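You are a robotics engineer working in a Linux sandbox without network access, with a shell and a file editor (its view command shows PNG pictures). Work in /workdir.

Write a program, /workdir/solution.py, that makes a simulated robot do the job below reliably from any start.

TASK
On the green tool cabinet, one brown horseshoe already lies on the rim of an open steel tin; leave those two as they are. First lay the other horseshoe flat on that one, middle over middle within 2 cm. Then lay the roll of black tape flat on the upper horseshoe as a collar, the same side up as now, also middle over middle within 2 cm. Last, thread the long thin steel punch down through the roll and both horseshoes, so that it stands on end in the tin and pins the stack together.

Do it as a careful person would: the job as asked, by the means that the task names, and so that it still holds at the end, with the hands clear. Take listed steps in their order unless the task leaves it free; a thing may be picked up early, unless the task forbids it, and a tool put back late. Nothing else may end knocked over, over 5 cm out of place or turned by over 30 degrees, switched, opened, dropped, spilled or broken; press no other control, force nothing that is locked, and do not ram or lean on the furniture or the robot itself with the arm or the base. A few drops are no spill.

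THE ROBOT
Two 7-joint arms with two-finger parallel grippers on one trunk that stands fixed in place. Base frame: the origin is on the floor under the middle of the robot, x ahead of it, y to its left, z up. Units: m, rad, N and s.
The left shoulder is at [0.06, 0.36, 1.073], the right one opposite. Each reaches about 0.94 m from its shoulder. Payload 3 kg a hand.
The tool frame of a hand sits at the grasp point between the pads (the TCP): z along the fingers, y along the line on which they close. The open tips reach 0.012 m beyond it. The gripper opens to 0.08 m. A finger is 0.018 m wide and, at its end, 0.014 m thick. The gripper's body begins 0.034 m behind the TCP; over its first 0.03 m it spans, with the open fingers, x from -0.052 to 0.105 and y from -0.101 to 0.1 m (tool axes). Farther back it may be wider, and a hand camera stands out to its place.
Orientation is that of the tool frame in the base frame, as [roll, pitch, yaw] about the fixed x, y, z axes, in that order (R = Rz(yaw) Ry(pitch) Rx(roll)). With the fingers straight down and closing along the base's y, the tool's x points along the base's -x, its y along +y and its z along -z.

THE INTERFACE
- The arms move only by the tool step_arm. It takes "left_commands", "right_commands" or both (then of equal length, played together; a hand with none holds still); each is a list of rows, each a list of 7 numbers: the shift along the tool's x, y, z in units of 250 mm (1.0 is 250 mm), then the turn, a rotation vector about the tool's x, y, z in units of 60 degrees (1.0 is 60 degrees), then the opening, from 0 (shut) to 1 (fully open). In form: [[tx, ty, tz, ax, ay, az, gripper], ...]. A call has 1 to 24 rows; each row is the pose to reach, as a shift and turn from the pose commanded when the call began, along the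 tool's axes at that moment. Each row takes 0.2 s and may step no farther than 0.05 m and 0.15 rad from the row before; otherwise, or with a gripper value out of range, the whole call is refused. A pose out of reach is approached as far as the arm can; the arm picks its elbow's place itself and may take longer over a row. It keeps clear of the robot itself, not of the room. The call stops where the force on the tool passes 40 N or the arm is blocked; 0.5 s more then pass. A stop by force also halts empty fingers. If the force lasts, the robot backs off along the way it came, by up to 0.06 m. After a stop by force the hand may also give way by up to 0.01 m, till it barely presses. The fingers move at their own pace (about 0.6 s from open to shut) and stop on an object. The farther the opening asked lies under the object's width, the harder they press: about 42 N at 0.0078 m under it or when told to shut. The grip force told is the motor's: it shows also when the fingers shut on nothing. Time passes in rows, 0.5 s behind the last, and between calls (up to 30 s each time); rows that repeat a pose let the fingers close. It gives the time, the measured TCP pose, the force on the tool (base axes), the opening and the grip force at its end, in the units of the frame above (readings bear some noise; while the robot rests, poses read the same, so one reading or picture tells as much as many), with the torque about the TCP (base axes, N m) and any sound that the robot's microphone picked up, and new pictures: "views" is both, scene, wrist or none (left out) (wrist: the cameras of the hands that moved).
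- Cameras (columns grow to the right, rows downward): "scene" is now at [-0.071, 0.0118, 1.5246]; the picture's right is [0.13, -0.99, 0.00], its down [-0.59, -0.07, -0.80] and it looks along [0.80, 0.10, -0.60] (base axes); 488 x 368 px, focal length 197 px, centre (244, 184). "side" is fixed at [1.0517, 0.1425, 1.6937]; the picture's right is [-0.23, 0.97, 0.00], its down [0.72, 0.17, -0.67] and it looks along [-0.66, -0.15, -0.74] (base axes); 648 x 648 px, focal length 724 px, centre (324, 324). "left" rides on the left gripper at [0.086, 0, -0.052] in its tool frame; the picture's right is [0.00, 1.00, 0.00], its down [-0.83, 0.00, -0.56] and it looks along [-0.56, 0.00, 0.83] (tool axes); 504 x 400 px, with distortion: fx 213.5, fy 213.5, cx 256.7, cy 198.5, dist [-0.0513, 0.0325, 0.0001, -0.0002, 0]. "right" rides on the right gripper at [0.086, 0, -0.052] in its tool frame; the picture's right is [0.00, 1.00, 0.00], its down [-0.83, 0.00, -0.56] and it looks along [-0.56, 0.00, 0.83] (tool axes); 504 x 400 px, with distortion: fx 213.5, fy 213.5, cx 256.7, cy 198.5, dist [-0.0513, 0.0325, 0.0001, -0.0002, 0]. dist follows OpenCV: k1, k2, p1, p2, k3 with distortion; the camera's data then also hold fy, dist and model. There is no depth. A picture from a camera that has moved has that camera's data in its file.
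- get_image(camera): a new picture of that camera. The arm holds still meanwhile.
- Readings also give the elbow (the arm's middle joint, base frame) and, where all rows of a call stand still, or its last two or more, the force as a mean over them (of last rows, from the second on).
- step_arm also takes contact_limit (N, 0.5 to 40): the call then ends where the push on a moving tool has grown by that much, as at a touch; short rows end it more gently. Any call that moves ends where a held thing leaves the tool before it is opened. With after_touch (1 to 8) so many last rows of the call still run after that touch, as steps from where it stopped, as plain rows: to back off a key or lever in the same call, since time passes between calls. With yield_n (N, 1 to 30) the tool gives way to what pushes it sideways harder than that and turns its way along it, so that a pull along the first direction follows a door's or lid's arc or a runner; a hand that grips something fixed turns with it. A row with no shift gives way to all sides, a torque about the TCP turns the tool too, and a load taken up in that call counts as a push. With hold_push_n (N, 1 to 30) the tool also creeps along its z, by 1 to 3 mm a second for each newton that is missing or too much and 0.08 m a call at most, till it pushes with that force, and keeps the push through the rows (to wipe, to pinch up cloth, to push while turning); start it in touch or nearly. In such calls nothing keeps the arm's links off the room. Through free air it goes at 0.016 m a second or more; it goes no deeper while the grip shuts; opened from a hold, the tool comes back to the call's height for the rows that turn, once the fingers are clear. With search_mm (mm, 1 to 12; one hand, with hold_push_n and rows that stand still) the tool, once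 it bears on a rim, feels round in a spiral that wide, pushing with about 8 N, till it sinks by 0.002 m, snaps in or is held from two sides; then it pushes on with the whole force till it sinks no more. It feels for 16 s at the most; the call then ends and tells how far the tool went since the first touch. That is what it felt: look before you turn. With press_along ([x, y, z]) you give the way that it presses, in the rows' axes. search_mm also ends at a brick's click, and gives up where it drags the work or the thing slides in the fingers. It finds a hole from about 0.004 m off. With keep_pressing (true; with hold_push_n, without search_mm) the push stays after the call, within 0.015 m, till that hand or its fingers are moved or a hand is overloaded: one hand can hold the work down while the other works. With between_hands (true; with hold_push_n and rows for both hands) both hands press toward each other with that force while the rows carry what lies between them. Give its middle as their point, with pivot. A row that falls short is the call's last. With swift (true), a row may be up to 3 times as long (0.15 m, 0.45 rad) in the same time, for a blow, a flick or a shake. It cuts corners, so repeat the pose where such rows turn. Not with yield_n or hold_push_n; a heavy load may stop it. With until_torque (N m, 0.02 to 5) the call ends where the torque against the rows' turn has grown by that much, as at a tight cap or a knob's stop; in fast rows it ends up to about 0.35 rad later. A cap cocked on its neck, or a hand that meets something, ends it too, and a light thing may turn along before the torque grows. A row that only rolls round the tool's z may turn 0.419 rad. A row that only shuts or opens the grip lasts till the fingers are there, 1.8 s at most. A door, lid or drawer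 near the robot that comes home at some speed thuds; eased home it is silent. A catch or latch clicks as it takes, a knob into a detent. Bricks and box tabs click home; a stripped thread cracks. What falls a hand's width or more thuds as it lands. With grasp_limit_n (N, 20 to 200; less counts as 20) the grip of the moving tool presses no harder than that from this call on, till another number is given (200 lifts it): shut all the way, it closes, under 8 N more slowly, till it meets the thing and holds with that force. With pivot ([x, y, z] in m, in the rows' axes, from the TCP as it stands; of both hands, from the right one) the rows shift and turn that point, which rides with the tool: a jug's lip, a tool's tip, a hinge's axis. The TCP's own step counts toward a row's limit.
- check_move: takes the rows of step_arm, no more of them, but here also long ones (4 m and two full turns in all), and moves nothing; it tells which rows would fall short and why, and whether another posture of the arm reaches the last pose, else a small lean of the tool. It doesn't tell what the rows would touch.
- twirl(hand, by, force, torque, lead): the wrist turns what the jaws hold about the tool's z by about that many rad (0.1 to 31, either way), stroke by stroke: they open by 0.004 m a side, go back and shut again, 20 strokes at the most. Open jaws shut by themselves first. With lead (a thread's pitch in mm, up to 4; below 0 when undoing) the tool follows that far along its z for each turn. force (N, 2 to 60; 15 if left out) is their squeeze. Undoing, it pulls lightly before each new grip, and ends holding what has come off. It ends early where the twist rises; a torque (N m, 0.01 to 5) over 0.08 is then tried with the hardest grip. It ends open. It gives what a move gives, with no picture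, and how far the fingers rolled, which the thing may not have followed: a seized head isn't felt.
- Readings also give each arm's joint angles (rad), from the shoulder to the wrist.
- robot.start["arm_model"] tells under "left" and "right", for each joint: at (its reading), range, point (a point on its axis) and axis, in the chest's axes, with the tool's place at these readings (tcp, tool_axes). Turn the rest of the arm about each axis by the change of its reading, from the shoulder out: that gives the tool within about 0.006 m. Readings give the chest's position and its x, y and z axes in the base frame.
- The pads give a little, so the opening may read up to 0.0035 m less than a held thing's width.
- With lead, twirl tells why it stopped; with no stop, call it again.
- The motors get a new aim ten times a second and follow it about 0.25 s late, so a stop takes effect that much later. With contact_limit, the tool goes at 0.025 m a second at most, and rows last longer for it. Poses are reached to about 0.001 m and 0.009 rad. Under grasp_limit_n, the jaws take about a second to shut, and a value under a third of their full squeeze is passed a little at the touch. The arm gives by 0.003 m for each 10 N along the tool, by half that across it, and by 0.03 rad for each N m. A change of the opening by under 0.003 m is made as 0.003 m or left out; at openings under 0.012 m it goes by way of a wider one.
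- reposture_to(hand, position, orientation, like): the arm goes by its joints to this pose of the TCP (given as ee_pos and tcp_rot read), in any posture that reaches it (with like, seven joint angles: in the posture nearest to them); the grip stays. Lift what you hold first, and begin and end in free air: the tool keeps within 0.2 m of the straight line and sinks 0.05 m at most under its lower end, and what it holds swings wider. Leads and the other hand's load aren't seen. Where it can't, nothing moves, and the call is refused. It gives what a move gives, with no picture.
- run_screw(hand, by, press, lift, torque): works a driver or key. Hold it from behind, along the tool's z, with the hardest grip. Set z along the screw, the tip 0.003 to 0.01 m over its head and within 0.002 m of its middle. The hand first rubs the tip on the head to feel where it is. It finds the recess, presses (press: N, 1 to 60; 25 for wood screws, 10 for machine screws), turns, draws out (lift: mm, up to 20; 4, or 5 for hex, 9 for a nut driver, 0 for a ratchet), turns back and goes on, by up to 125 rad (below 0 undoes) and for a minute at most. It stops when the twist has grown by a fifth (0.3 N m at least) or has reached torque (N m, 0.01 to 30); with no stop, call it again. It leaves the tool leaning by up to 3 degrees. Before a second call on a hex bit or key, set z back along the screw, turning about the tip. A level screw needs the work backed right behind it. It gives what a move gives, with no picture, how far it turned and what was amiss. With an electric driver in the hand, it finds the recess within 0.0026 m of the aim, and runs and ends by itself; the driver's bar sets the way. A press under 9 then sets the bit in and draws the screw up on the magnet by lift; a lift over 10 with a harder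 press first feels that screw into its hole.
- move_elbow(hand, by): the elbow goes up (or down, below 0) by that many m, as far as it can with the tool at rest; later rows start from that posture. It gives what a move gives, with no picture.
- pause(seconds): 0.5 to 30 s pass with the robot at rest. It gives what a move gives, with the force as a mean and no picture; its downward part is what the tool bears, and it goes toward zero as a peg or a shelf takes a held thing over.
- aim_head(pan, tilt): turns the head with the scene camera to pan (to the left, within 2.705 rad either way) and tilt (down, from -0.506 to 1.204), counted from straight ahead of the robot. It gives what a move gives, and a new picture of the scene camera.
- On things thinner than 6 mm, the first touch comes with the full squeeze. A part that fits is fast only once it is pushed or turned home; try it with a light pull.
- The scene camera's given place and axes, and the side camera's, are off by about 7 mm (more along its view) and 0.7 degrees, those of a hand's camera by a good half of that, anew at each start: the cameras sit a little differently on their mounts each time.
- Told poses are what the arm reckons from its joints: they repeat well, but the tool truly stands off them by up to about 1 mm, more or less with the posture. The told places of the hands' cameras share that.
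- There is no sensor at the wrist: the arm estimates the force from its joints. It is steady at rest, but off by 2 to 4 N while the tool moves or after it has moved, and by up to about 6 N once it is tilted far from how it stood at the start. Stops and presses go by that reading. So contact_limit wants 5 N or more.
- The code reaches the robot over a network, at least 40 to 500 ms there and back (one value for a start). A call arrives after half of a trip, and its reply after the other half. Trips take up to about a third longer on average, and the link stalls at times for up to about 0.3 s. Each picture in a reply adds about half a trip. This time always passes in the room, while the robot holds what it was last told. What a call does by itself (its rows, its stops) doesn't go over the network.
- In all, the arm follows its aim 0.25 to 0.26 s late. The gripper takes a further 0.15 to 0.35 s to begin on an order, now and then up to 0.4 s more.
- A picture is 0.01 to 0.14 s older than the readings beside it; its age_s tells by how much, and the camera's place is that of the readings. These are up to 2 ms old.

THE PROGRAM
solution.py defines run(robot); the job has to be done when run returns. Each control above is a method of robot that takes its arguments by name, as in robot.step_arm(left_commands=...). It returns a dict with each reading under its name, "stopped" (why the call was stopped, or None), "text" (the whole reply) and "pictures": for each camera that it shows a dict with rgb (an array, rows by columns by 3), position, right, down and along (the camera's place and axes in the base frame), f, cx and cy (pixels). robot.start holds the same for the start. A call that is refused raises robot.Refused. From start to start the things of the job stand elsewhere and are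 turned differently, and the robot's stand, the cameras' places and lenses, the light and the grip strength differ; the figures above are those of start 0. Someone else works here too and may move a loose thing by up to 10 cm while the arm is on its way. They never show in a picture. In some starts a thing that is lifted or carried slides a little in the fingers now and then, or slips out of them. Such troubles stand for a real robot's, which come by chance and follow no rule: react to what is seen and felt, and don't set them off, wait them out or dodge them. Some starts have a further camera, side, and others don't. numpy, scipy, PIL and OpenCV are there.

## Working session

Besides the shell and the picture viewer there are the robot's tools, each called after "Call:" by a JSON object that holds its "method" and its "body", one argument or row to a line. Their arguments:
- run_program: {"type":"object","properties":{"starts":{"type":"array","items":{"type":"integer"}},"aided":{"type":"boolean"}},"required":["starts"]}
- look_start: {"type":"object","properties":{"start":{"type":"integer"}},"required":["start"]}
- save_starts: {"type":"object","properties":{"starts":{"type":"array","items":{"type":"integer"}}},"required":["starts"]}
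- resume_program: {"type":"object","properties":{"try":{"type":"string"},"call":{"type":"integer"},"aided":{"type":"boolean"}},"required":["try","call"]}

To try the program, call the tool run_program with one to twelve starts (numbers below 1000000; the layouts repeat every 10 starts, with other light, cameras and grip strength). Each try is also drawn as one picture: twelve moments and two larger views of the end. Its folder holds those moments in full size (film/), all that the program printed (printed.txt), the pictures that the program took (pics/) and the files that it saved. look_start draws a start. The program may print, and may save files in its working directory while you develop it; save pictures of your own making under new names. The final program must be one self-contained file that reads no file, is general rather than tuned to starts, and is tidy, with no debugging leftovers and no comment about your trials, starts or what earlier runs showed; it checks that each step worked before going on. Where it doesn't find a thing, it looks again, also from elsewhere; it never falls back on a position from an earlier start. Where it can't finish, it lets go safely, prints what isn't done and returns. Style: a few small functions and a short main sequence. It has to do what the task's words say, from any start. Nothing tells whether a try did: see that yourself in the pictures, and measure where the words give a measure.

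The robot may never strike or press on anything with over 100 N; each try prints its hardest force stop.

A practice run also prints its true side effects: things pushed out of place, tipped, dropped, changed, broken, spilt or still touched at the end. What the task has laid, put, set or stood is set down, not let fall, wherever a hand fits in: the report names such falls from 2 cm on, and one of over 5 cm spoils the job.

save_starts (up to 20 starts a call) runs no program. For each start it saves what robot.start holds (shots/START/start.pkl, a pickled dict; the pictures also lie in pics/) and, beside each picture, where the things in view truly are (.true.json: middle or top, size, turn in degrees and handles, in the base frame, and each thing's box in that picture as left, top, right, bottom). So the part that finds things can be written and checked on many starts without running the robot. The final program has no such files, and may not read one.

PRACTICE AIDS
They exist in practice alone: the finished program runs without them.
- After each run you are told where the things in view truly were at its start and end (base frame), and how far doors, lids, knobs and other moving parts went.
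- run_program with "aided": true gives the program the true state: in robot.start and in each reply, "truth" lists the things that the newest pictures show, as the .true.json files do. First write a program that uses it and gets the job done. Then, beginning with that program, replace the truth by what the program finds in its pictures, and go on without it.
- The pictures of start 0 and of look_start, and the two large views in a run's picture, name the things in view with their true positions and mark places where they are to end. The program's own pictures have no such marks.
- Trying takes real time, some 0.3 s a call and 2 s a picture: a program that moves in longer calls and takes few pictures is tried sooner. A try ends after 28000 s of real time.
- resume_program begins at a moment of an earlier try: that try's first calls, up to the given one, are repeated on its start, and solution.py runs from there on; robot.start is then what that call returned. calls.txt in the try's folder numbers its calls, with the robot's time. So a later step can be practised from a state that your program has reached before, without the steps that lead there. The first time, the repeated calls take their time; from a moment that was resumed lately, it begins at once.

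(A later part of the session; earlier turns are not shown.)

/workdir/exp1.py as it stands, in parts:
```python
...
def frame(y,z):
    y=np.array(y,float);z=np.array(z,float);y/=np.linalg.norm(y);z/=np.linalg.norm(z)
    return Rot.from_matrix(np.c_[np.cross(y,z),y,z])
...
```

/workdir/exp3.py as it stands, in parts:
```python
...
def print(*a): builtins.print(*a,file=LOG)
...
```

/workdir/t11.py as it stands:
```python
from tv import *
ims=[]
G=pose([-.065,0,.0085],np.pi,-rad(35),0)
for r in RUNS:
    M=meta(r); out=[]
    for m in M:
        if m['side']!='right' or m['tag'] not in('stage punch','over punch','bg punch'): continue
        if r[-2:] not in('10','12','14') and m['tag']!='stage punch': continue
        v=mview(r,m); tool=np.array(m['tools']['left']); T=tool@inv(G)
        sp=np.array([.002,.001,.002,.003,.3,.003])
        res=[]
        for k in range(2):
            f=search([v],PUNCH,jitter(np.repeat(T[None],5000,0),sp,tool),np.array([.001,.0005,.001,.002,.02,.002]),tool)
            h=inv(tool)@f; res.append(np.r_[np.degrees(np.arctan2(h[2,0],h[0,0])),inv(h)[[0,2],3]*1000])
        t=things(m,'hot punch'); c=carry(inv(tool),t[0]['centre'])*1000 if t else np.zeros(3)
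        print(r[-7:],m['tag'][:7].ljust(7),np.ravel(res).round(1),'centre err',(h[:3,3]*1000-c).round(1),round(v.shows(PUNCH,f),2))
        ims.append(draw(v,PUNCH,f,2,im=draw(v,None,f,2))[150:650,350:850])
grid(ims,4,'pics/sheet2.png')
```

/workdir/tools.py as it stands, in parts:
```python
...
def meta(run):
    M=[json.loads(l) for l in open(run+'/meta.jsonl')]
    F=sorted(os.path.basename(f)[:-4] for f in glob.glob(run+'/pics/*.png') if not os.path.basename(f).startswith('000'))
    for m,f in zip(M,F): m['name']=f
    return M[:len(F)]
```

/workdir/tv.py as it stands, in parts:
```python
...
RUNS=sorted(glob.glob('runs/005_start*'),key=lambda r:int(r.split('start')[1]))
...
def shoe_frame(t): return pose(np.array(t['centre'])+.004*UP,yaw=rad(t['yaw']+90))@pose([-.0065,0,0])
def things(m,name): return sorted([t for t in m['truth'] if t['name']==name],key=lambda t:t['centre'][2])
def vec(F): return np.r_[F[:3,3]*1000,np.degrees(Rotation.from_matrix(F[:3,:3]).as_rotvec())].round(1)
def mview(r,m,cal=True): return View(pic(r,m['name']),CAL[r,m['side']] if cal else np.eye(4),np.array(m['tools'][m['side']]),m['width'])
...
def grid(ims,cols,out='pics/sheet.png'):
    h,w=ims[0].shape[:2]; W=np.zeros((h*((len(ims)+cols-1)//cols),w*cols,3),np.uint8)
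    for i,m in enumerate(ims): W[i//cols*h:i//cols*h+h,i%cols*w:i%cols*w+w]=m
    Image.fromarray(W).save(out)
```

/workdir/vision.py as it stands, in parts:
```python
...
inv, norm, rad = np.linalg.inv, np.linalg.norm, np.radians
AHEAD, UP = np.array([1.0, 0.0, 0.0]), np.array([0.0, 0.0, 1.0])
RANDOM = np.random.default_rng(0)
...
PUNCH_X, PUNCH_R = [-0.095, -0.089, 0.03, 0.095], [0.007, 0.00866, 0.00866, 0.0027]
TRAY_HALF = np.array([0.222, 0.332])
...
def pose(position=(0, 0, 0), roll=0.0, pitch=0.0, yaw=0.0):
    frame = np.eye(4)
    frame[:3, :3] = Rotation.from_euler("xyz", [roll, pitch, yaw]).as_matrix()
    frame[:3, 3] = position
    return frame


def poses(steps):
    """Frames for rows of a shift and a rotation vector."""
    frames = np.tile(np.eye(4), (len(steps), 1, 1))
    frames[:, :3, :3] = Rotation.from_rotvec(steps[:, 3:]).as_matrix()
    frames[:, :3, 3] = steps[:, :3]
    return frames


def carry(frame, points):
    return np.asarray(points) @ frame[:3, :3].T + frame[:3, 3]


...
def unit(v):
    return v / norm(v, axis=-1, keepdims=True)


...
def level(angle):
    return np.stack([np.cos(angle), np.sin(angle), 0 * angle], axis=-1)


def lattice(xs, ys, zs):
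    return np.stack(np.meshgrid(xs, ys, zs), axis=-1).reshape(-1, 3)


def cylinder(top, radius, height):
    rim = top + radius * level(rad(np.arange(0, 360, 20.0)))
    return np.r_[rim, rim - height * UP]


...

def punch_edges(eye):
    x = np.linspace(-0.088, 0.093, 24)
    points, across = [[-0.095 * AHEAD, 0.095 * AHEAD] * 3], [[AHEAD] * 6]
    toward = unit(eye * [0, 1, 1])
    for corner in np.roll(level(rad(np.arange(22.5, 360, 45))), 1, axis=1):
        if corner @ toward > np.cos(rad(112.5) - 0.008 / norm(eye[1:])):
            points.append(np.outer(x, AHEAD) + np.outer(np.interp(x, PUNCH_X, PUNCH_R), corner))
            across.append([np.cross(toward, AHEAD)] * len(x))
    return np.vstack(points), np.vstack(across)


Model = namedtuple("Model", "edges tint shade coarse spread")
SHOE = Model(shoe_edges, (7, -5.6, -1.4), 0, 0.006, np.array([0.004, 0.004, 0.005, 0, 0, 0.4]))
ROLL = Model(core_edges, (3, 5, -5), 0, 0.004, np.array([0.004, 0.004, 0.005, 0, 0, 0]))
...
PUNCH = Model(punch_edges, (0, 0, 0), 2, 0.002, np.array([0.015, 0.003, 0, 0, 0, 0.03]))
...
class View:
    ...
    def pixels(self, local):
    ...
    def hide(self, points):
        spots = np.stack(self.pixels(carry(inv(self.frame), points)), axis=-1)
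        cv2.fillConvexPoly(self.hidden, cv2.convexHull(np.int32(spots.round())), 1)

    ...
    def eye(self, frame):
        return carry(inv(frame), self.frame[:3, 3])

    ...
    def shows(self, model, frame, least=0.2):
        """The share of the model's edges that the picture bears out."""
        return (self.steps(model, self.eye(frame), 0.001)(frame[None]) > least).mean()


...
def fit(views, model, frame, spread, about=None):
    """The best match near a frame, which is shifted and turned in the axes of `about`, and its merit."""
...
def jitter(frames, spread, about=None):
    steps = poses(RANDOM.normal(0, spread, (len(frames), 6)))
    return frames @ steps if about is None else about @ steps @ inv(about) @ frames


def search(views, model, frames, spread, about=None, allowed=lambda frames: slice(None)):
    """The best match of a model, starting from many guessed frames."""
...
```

View /workdir/pics/sheet2.png

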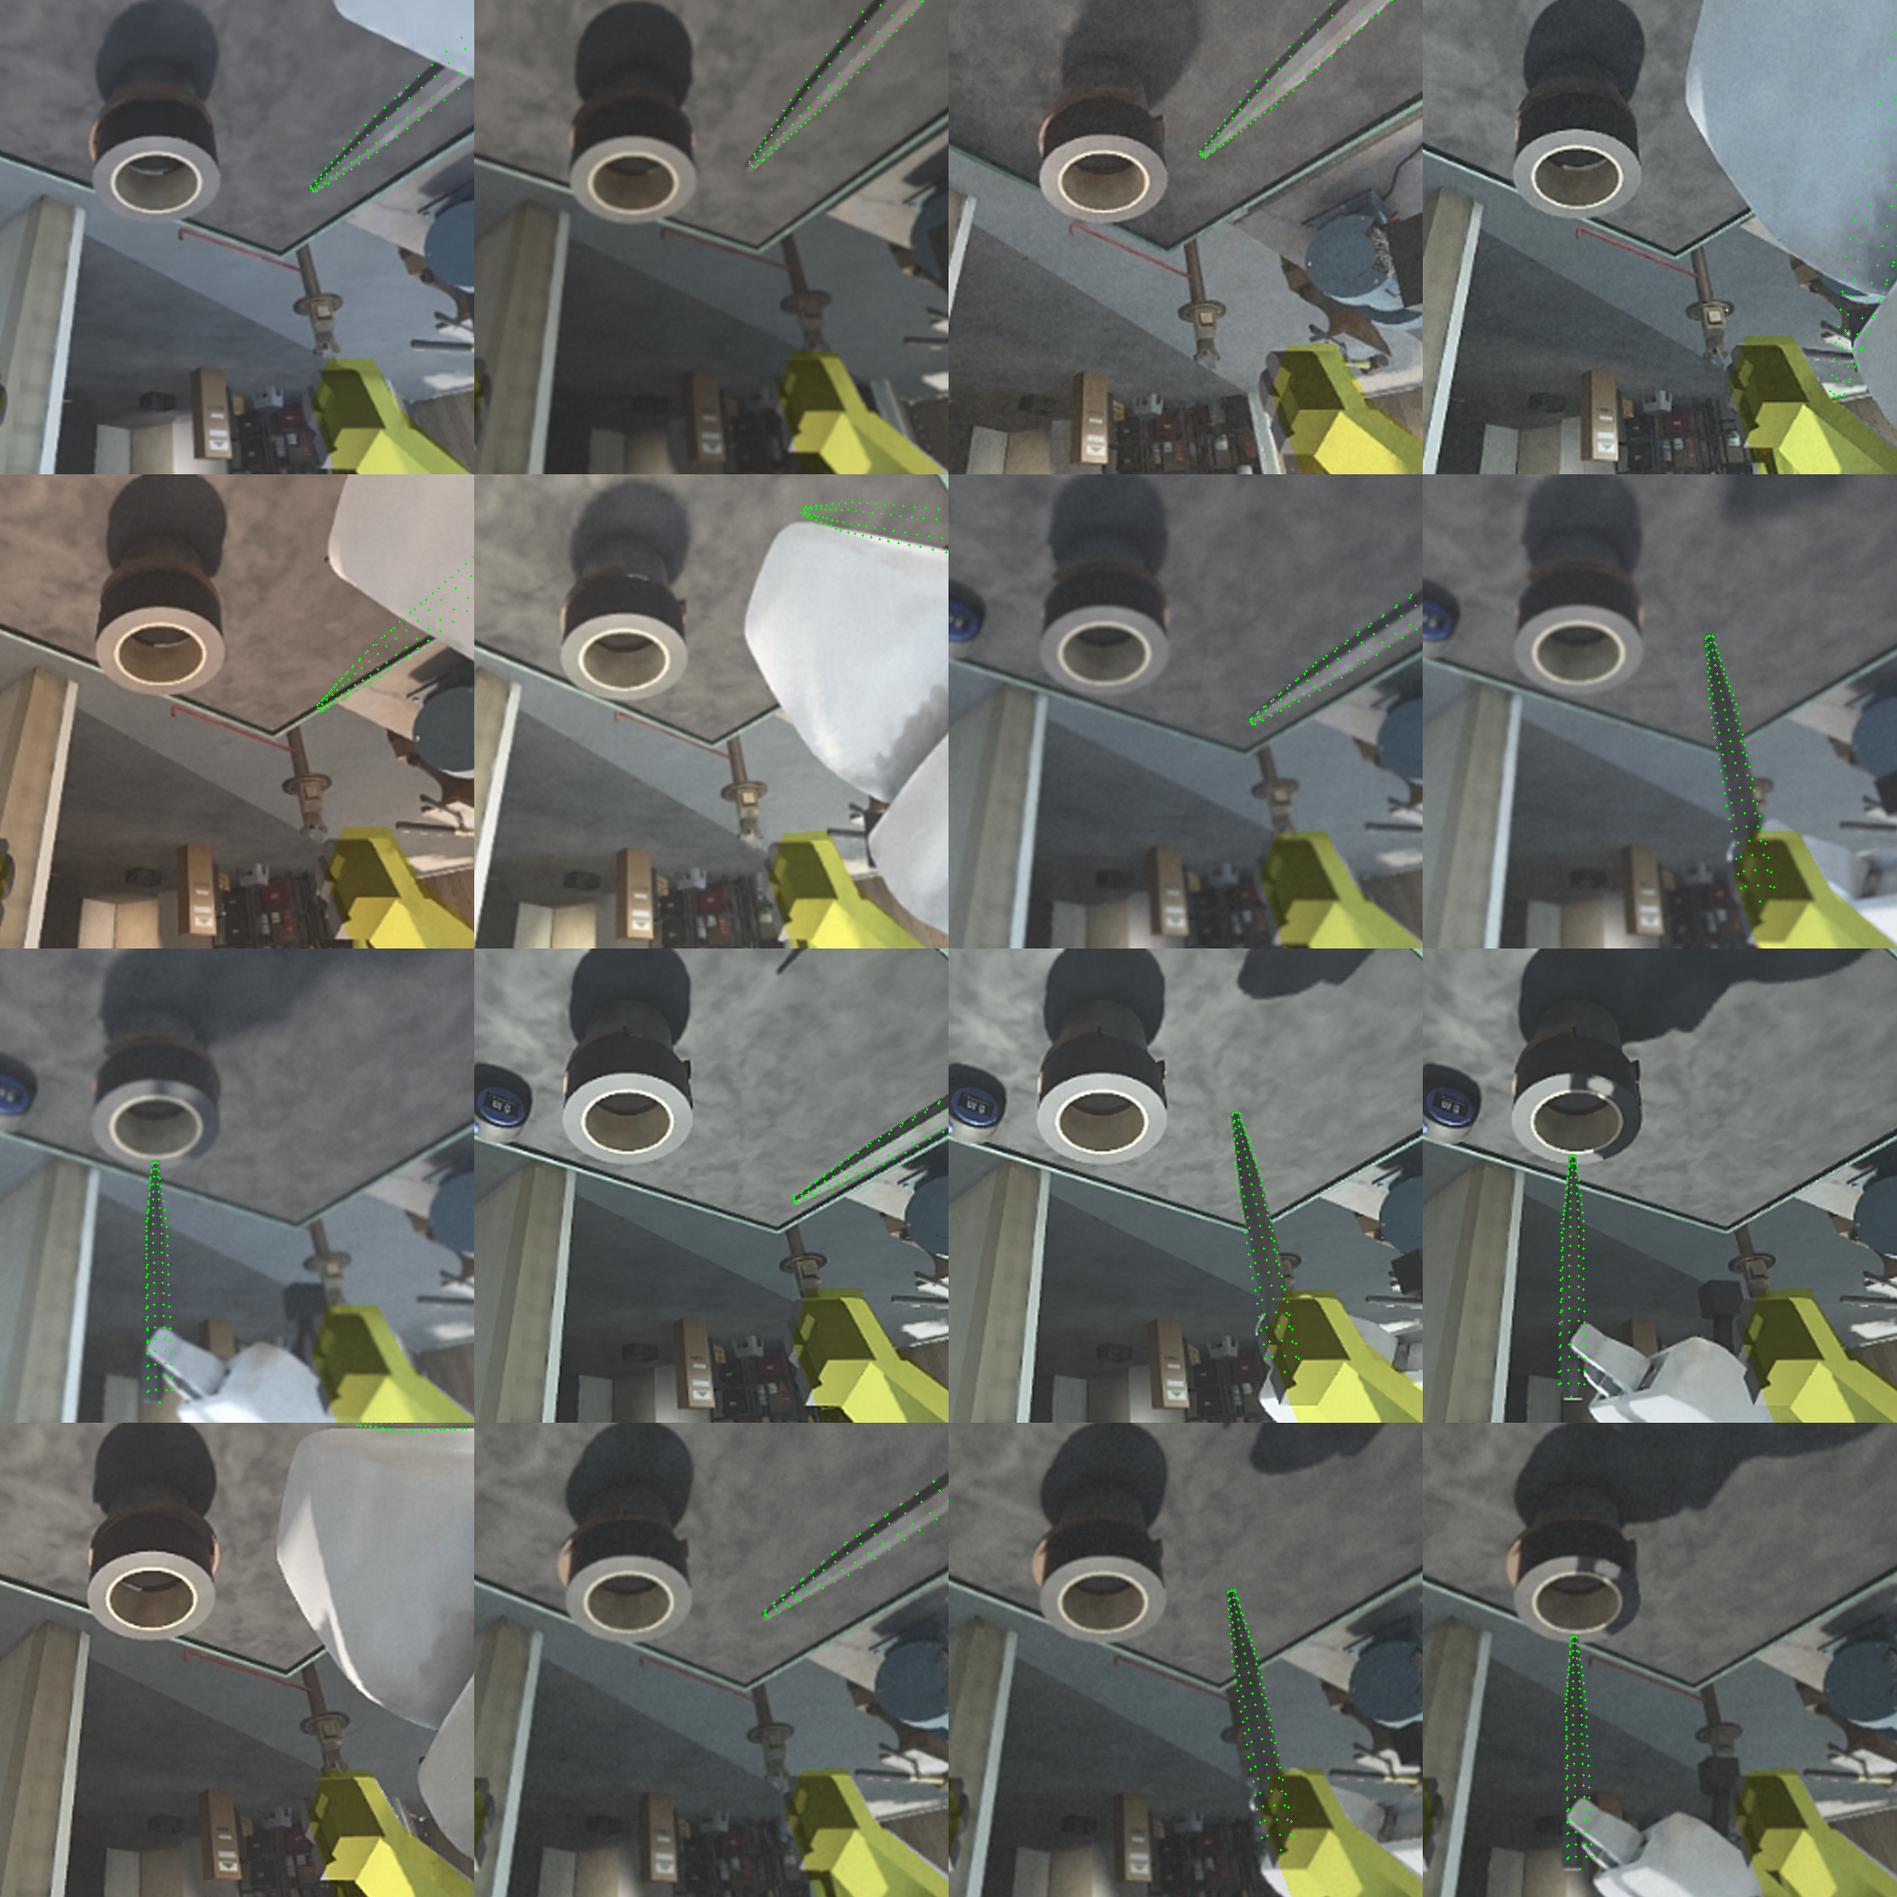

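```bash
cd /workdir && cat > t12.py <<'EOF'
from tv import *
ims=[]
for r in RUNS[::2]:
    M=meta(r); m=[m for m in M if m['tag']=='low punch'][0]; v=mview(r,m); t=things(m,'hot punch')[0]; T=pose(t['centre'],yaw=rad(t['yaw']+90))
    X,Y=np.meshgrid(np.arange(-.11,.11,.000125),np.arange(-.016,.016,.000125))
    z=np.interp(X,[-1,.03,.095],[.003,.003,.001])
    u,w=v.pixels(carry(inv(v.frame)@T,np.stack([X,Y,z],-1))); im=cv2.remap(v.lens['rgb'],u,w,cv2.INTER_CUBIC)
    im=np.clip((im.astype(float)-30)*1.7,0,255).astype(np.uint8)
    for x in np.arange(-.095,.096,.005):
        rr=np.interp(x,PUNCH_X,PUNCH_R)*.924
        for y in (-rr,rr): cv2.circle(im,(int((x+.11)/.000125),int((y+.016)/.000125)),2,(0,255,0),-1)
    ims.append(im)
grid(ims,1)
EOF
python t12.py
```

```text
(no output)
```

View /workdir/pics/sheet.png

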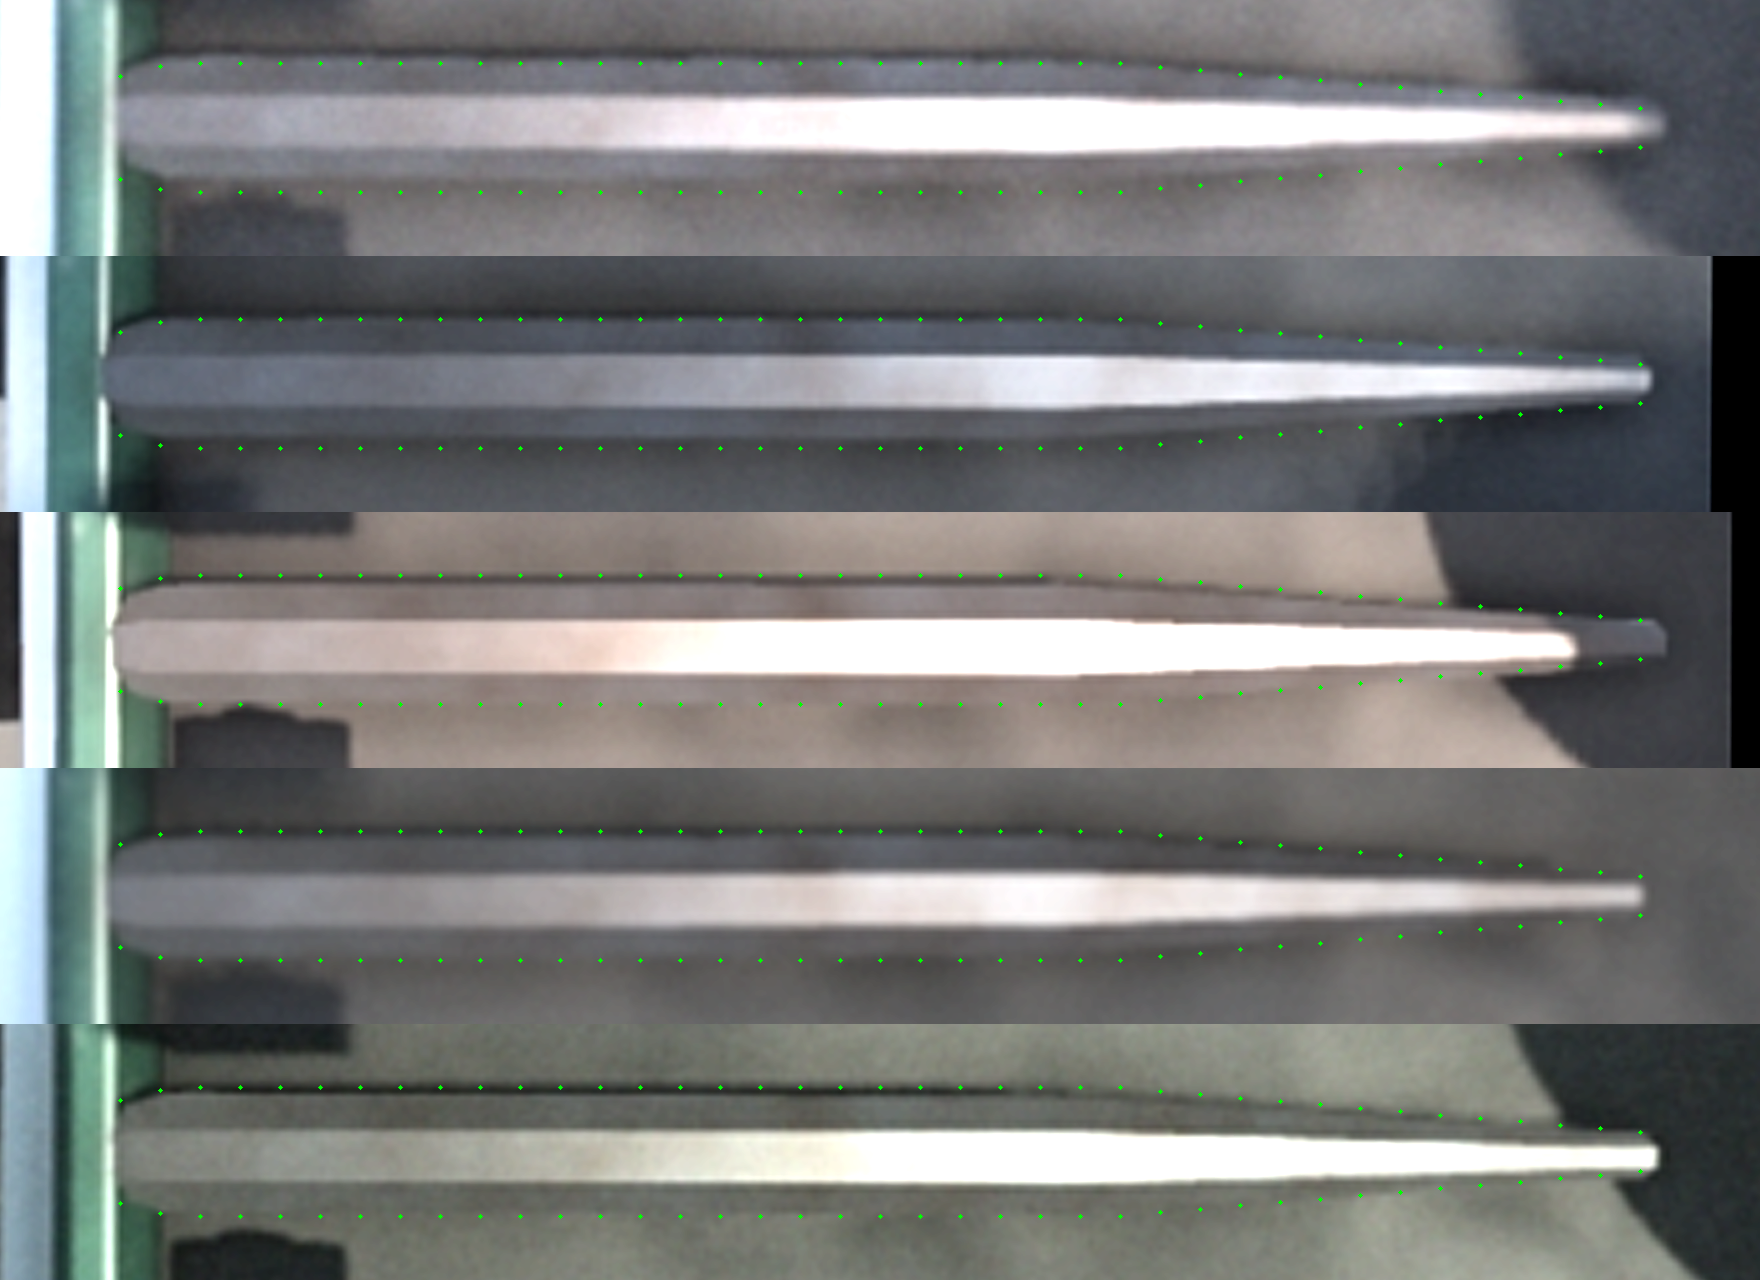

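```bash
cd /workdir && sed -i 's/^PUNCH_X, PUNCH_R = .*/PUNCH_X, PUNCH_R = [-0.095, -0.088, 0.021, 0.095], [0.0055, 0.008, 0.008, 0.0023]/' vision.py && python t11.py | grep "start1[024]" && cat > t13.py <<'EOF'
from tv import *
def strewn(frame,half,n,low=0,high=0): return frame@poses(RANDOM.uniform([-half[0],-half[1],low,0,0,-np.pi],[half[0],half[1],high,0,0,np.pi],(n,6)))
def hide_lip(v,tray):
    for a,b in (([-1,-1],[-1,1]),([1,-1],[1,1]),([-1,-1],[1,-1]),([-1,1],[1,1])):
        for t in np.arange(0,1,.25):
            seg=np.linspace(a,b,5)[int(t*4):int(t*4)+2]*TRAY_HALF
            v.hide(carry(tray,np.vstack([lattice([x-.004+.005*np.sign(x),x+.004+.005*np.sign(x)],[y-.004+.005*np.sign(y),y+.004+.005*np.sign(y)],[-.002,.012]) for x,y in seg])))
TH=(.2,.5,1)
def sh(V,model,f): return np.array([[v.shows(model,f,l) for l in TH] for v in V]).max(0).round(2)
for r in RUNS:
    M=meta(r); k=[i for i,m in enumerate(M) if m['tag']=='hover punch'][0]
    sv=M[k-2:k]; V=[mview(r,m) for m in sv]; t=time.time()
    P=things(sv[0],'hot punch')[0]; TP=pose(P['centre'],yaw=rad(P['yaw']+90)); base=shoe_frame(things(M[0],'horseshoe')[-1])
    tray=pose([TP[0,3]+.125,TP[1,3],.96])
    for v in V: v.hide(cylinder(base[:3,3]+.056*UP,.068,.125)); hide_lip(v,tray); v.hide(cylinder(carry(tray,[.139,-.22,.07]),.045,.07))
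    def inside(f):
        ends=np.stack([(inv(tray)@f@[x,0,0,1])[:,:2] for x in(-.09,.09)]); return (abs(ends)<TRAY_HALF).all((0,2))
    def both(V,F,allowed):
        p=search(V,PUNCH,F,PUNCH.spread,allowed=allowed)
        return max((fit(V,PUNCH,p@pose(yaw=a),PUNCH.spread) for a in (0,np.pi)),key=lambda m:m[1])[0]
    p=both(V,strewn(tray,TRAY_HALF,300000,.008,.008),inside)
    s1=sh(V,PUNCH,p); mer=[fit(V,PUNCH,p@pose(yaw=a),PUNCH.spread)[1] for a in(0,np.pi)]
    for v in V: v.hide(carry(TP,lattice([-.11,.11],[-.016,.016],[-.008,.008])))
    p2=both(V,strewn(tray,TRAY_HALF,300000,.008,.008),inside)
    out=f'{r[-7:]} punch {vec(inv(TP)@p)[[0,1,5]]} {s1} {np.round(mer,2)} false {sh(V,PUNCH,p2)}'
    for j in (0,1):
        v=mview(r,M[k+j]); f,_=fit([v],PUNCH,p,PUNCH.spread); g,_=fit([v],PUNCH,p@pose([0,.04*np.sign(p[1,3]-base[1,3]),0]),PUNCH.spread)
        out+=f' | {vec(inv(TP)@f)[[0,1,5]]} {sh([v],PUNCH,f)} {sh([v],PUNCH,g)}'
    print(out,round(time.time()-t,1))
    V=[mview(r,m) for m in M if m['tag']=='survey'][:2]; out='        '
    for v in V: v.hide(cylinder(base[:3,3],.068,.068))
    for model,h in ((SHOE,.008),(ROLL,.048)):
        f=search(V,model,strewn(tray,TRAY_HALF-.05,60000,h,h+.015),model.spread); out+=f' {f[:3,3].round(3)} {sh(V,model,f)}'
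        W=[mview(r,m) for m in M if m['tag']=='survey'][:2]
        for v in W: v.hide(cylinder(base[:3,3],.068,.068)); v.hide(cylinder(f[:3,3],.068,h))
        f=search(W,model,strewn(tray,TRAY_HALF-.05,60000,h,h+.015),model.spread); out+=f' false {sh(W,model,f)}'
    print(out)
EOF
python t13.py | sed 's/  */ /g'
```

```text
start10 bg punc [ 37.1 -66.7   4.6  34.1 -67.   11.2] centre err [ 1.6 -2.6  2.7] 0.79
start10 stage p [ 34.1 -68.7   8.5  34.  -69.4   8. ] centre err [4.4 1.1 1.9] 0.72
start10 over pu [ 36.6 -65.7   4.   36.4 -65.6   4.4] centre err [ 2.2 -0.7 -1.7] 0.73
start12 bg punc [ 32.1 -76.9   7.8  39.2 -68.2  -0.2] centre err [ 5.9 -2.8 -1.2] 0.84
start12 stage p [ 34.1 -67.9  12.7  34.4 -68.6  11.7] centre err [3.3 0.8 3.9] 0.75
start12 over pu [ 35.5 -65.5   9.6  35.5 -65.7   9.6] centre err [1.7 0.4 0.7] 0.86
start14 bg punc [ 37.5 -70.    8.3  36.  -66.9   8.4] centre err [ 1.2 -1.3  2. ] 0.83
start14 stage p [ 34.1 -67.3  11.9  34.8 -65.5  10.6] centre err [-1.1 -0.5  1.6] 0.71
start14 over pu [ 35.8 -67.1   8.   35.8 -67.1   8. ] centre err [0.5 0.5 0.5] 0.75
_start1 punch [ 3.5 -1.4 -0.8] [0.98 0.91 0.79] [0.82 0.8 ] false [0.46 0.24 0.11] | [ 0.6 -1. 0.3] [0.98 0.93 0.59] [0.2 0.13 0.03] | [-1.7 -1. 0.2] [0.98 0.91 0.65] [0.17 0.11 0.02] 4.0
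 [ 0.637 -0.23 0.971] [1. 0.71 0.18] false [0.4 0.28 0. ] [0.79 0.171 1.008] [1. 0.74 0.24] false [0.67 0.53 0.19]
_start5 punch [ 1.6 -1.4 0.1] [0.98 0.95 0.78] [0.82 0.82] false [0.52 0.28 0.2 ] | [-2.4 0.9 -0.1] [0.86 0.75 0.56] [0.12 0.09 0.06] | [-3. 0.6 0.2] [0.84 0.71 0.55] [0.07 0.07 0.06] 3.5
 [ 0.702 -0.237 0.971] [1. 0.85 0.29] false [0.3 0.05 0. ] [0.779 0.15 1.007] [0.99 0.61 0.1 ] false [0.57 0.4 0.21]
_start6 punch [ 0.8 -2. 0.4] [1. 0.97 0.83] [0.83 0.81] false [0.6 0.29 0.21] | [-0.3 -0.4 0. ] [0.97 0.94 0.66] [0.17 0.12 0.04] | [ 1.7 -0.6 0.1] [0.97 0.91 0.63] [0.1 0.08 0.06] 4.1
 [ 0.625 -0.148 0.971] [1. 0.9 0.15] false [0.39 0.22 0. ] [0.476 0.325 1.007] [1. 1. 0.86] false [0.65 0.57 0.25]
_start7 punch [ 2.2 0.3 -0.5] [0.98 0.94 0.83] [0.83 0.8 ] false [0.54 0.21 0.17] | [-10.5 0.8 -0.1] [0.87 0.78 0.63] [0.18 0.14 0.1 ] | [-10.2 -2.6 1.8] [0.78 0.65 0.42] [0.1 0.06 0.05] 4.1
 [ 0.627 -0.191 0.969] [1. 0.88 0.32] false [0.36 0.16 0. ] [0.618 0.345 1.01 ] [1. 0.93 0.24] false [0.65 0.49 0.31]
_start8 punch [ 0.7 0.6 -0.1] [0.99 0.98 0.83] [0.87 0.82] false [0.51 0.23 0.2 ] | [-8.6 0.5 -0. ] [0.89 0.82 0.7 ] [0.16 0.06 0.04] | [-7.5 0.6 0.1] [0.88 0.75 0.58] [0.12 0.01 0.01] 4.3
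 [ 0.646 -0.12 0.97 ] [0.94 0.92 0.2 ] false [0.31 0.2 0.01] [0.697 0.218 1.007] [1. 0.68 0.25] false [0.62 0.44 0.12]
_start9 punch [-14.5 1.5 -0.9] [0.93 0.88 0.81] [0.79 0.76] false [0.6 0.24 0.17] | [-9.5 1. -0. ] [0.97 0.87 0.58] [0.31 0.17 0.02] | [ 1.3 0.9 -0.2] [0.97 0.86 0.66] [0.19 0.07 0.02] 3.7
 [ 0.533 -0.158 0.968] [0.99 0.68 0.28] false [0.3 0.24 0. ] [ 0.51 -0.175 1.023] [0.64 0.53 0.21] false [0.97 0.64 0.08]
start10 punch [-2.4 0.1 -0.3] [0.98 0.92 0.76] [0.79 0.77] false [0.47 0.22 0.17] | [-1.1 -0.1 -0.1] [1. 0.85 0.56] [0.15 0.12 0.06] | [-4.6 0.1 -0.2] [0.91 0.81 0.6 ] [0.15 0.07 0.02] 3.5
 [ 0.519 -0.133 0.968] [1. 0.8 0.2] false [0.35 0.1 0. ] [0.658 0.248 1.005] [1. 0.88 0.1 ] false [0.67 0.53 0.18]
start12 punch [-1.5 1.2 -0.4] [0.97 0.94 0.87] [0.82 0.81] false [0.48 0.26 0.17] | [ 0.6 -1.8 1.4] [0.92 0.78 0.48] [0.21 0.1 0.07] | [ 0.2 0.5 -0.3] [0.87 0.74 0.56] [0.17 0.01 0.01] 3.6
 [ 0.483 -0.182 0.968] [1. 0.44 0.32] false [0.32 0.15 0. ] [0.639 0.285 1.008] [1. 0.78 0.22] false [0.61 0.49 0.25]
start13 punch [ 2.3 -0.5 -0.6] [0.99 0.96 0.83] [0.86 0.8 ] false [0.51 0.24 0.21] | [-1.8 0.4 0. ] [0.89 0.73 0.53] [0.21 0.08 0.05] | [ 2.1 -3. 2.1] [0.8 0.7 0.5] [0.19 0.06 0.04] 3.2
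 [ 0.706 -0.178 0.968] [1. 0.81 0.14] false [0.36 0.08 0. ] [0.813 0.205 1.004] [0.74 0.68 0.33] false [0.67 0.56 0.19]
start14 punch [ 1.5 2.5 -0.5] [1. 0.98 0.87] [0.86 0.8 ] false [0.57 0.27 0.17] | [-9.9 -0.3 0.3] [0.89 0.78 0.58] [0.28 0.11 0.06] | [ 0.4 -4. 2.3] [0.8 0.64 0.41] [0.17 0.11 0.09] 3.2
 [ 0.475 -0.156 0.968] [1. 0.6 0.04] false [0.31 0.18 0. ] [0.481 0.335 1.006] [1. 0.96 0.49] false [0.68 0.51 0.18]
```

```bash
cd /workdir && python - <<'EOF'
s=open('vision.py').read()
a=s.index("def punch_edges"); b=s.index("Model = named")
s=s[:a]+'''def punch_edges(eye):
    """The ends and the visible corners of the eight-sided punch, each with the way down from its top."""
    x = np.linspace(-0.088, 0.093, 24)
    points, outward = [[[-0.094, 0, 0.004], [0.095, 0, 0.001]] * 4], [[-AHEAD, AHEAD] * 4]
    toward = unit(eye * [0, 1, 1])
    for corner in np.roll(level(rad(np.arange(22.5, 360, 45))), 1, axis=1):
        if corner @ toward > np.cos(rad(112.5) - 0.008 / norm(eye[1:])):
            points.append(np.outer(x, AHEAD) + np.outer(np.interp(x, PUNCH_X, PUNCH_R), corner))
            outward.append([np.sign(corner[1]) * np.cross(toward, AHEAD)] * len(x))
    return np.vstack(points), np.vstack(outward)


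'''+s[b:]
open('vision.py','w').write(s)
EOF
cat > t14.py <<'EOF'
from tv import *
def hide_lip(v,tray):
    for a,b in (([-1,-1],[-1,1]),([1,-1],[1,1]),([-1,-1],[1,-1]),([-1,1],[1,1])):
        for t in np.arange(0,1,.25):
            seg=np.linspace(a,b,5)[int(t*4):int(t*4)+2]*TRAY_HALF
            v.hide(carry(tray,np.vstack([lattice([x-.004+.005*np.sign(x),x+.004+.005*np.sign(x)],[y-.004+.005*np.sign(y),y+.004+.005*np.sign(y)],[-.002,.012]) for x,y in seg])))
D=[]
for r in RUNS:
    M=meta(r); k=[i for i,m in enumerate(M) if m['tag']=='hover punch'][0]
    V=[mview(r,m) for m in M[k-2:k+2]]
    P=things(M[k],'hot punch')[0]; TP=pose(P['centre'],yaw=rad(P['yaw']+90)); base=shoe_frame(things(M[0],'horseshoe')[-1])
    tray=pose([TP[0,3]+.125,TP[1,3],.96])
    for v in V[:2]: v.hide(cylinder(base[:3,3]+.056*UP,.068,.125)); hide_lip(v,tray)
    D.append((V,TP))
if __name__=='__main__':
  for a,b in ((0,2),(0,.7),(1,1),(.5,.5),(1,.3),(1,0),(2,0),(.5,0),(2,1)):
    model=PUNCH._replace(tint=(a,a,a),shade=b); out=f'{a} {b} '
    for sel in (slice(0,2),slice(2,3),slice(3,4)):
        E=[]
        for V,T in D:
            for k in range(2):
                f0=jitter(T[None],PUNCH.spread*[.5,.5,0,0,0,.3])[0]
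                f,m=fit(V[sel],model,f0,PUNCH.spread); g,n=fit(V[sel],model,f0@pose(yaw=np.pi),PUNCH.spread)
                E.append(np.r_[abs(vec(inv(T)@f)[[0,1,5]]),m/n])
        E=np.array(E); out+=f'| mean {E.mean(0)[:3].round(1)} max {E.max(0)[:3]} ratio {E[:,3].min():.2f} '
    print(out)
EOF
python t14.py | sed 's/  */ /g'
```

```text
0 2 | mean [2.1 1. 0.5] max [15. 2.5 1.1] ratio 1.02 | mean [3.2 0.9 0.4] max [10. 2.3 2. ] ratio 1.05 | mean [2.8 1.2 0.6] max [10.1 3.4 2.1] ratio 1.07 
0 0.7 | mean [1.9 0.9 0.5] max [13.2 2. 0.8] ratio 1.02 | mean [5.3 0.6 0.1] max [10. 1.3 0.4] ratio 1.12 | mean [3.4 0.6 0.2] max [9.7 1. 0.3] ratio 1.21 
1 1 | mean [2. 0.8 0.4] max [13.6 1.6 1. ] ratio 1.11 | mean [1.2 0.6 0.1] max [3.6 1. 0.4] ratio 1.14 | mean [3.4 0.6 0.2] max [10.5 1. 0.5] ratio 1.24 
0.5 0.5 | mean [1.9 0.6 0.3] max [13.3 1.1 0.7] ratio 1.09 | mean [2.4 0.6 0.1] max [10.7 1.3 0.4] ratio 1.19 | mean [3.5 0.6 0.2] max [10. 0.9 0.4] ratio 1.24 
1 0.3 | mean [2.1 0.6 0.3] max [13.5 1. 0.6] ratio 1.16 | mean [1. 0.6 0.1] max [2.5 1.3 0.4] ratio 1.20 | mean [3.6 0.6 0.1] max [12. 0.9 0.4] ratio 1.25 
1 0 | mean [2.1 0.6 0.3] max [13.4 1. 0.5] ratio 1.19 | mean [1.2 0.6 0.1] max [3.1 1.3 0.4] ratio 1.23 | mean [3.6 0.6 0.1] max [12. 1. 0.4] ratio 1.25 
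2 0 | mean [2.1 0.7 0.4] max [13.4 1.4 0.9] ratio 1.21 | mean [1.3 0.6 0.1] max [3.6 1. 0.4] ratio 1.20 | mean [3.6 0.6 0.2] max [11.9 1. 0.5] ratio 1.29 
0.5 0 | mean [2.7 0.6 0.2] max [13.4 1. 0.5] ratio 1.15 | mean [1.3 0.6 0.1] max [3.5 1.3 0.4] ratio 1.21 | mean [4.5 0.6 0.1] max [18. 1. 0.3] ratio 1.22 
2 1 | mean [2.2 0.7 0.4] max [15. 1.5 1. ] ratio 1.15 | mean [1.1 0.6 0.1] max [3.6 1.1 0.3] ratio 1.13 | mean [3.5 0.5 0.2] max [8.1 1. 0.5] ratio 1.27 
```

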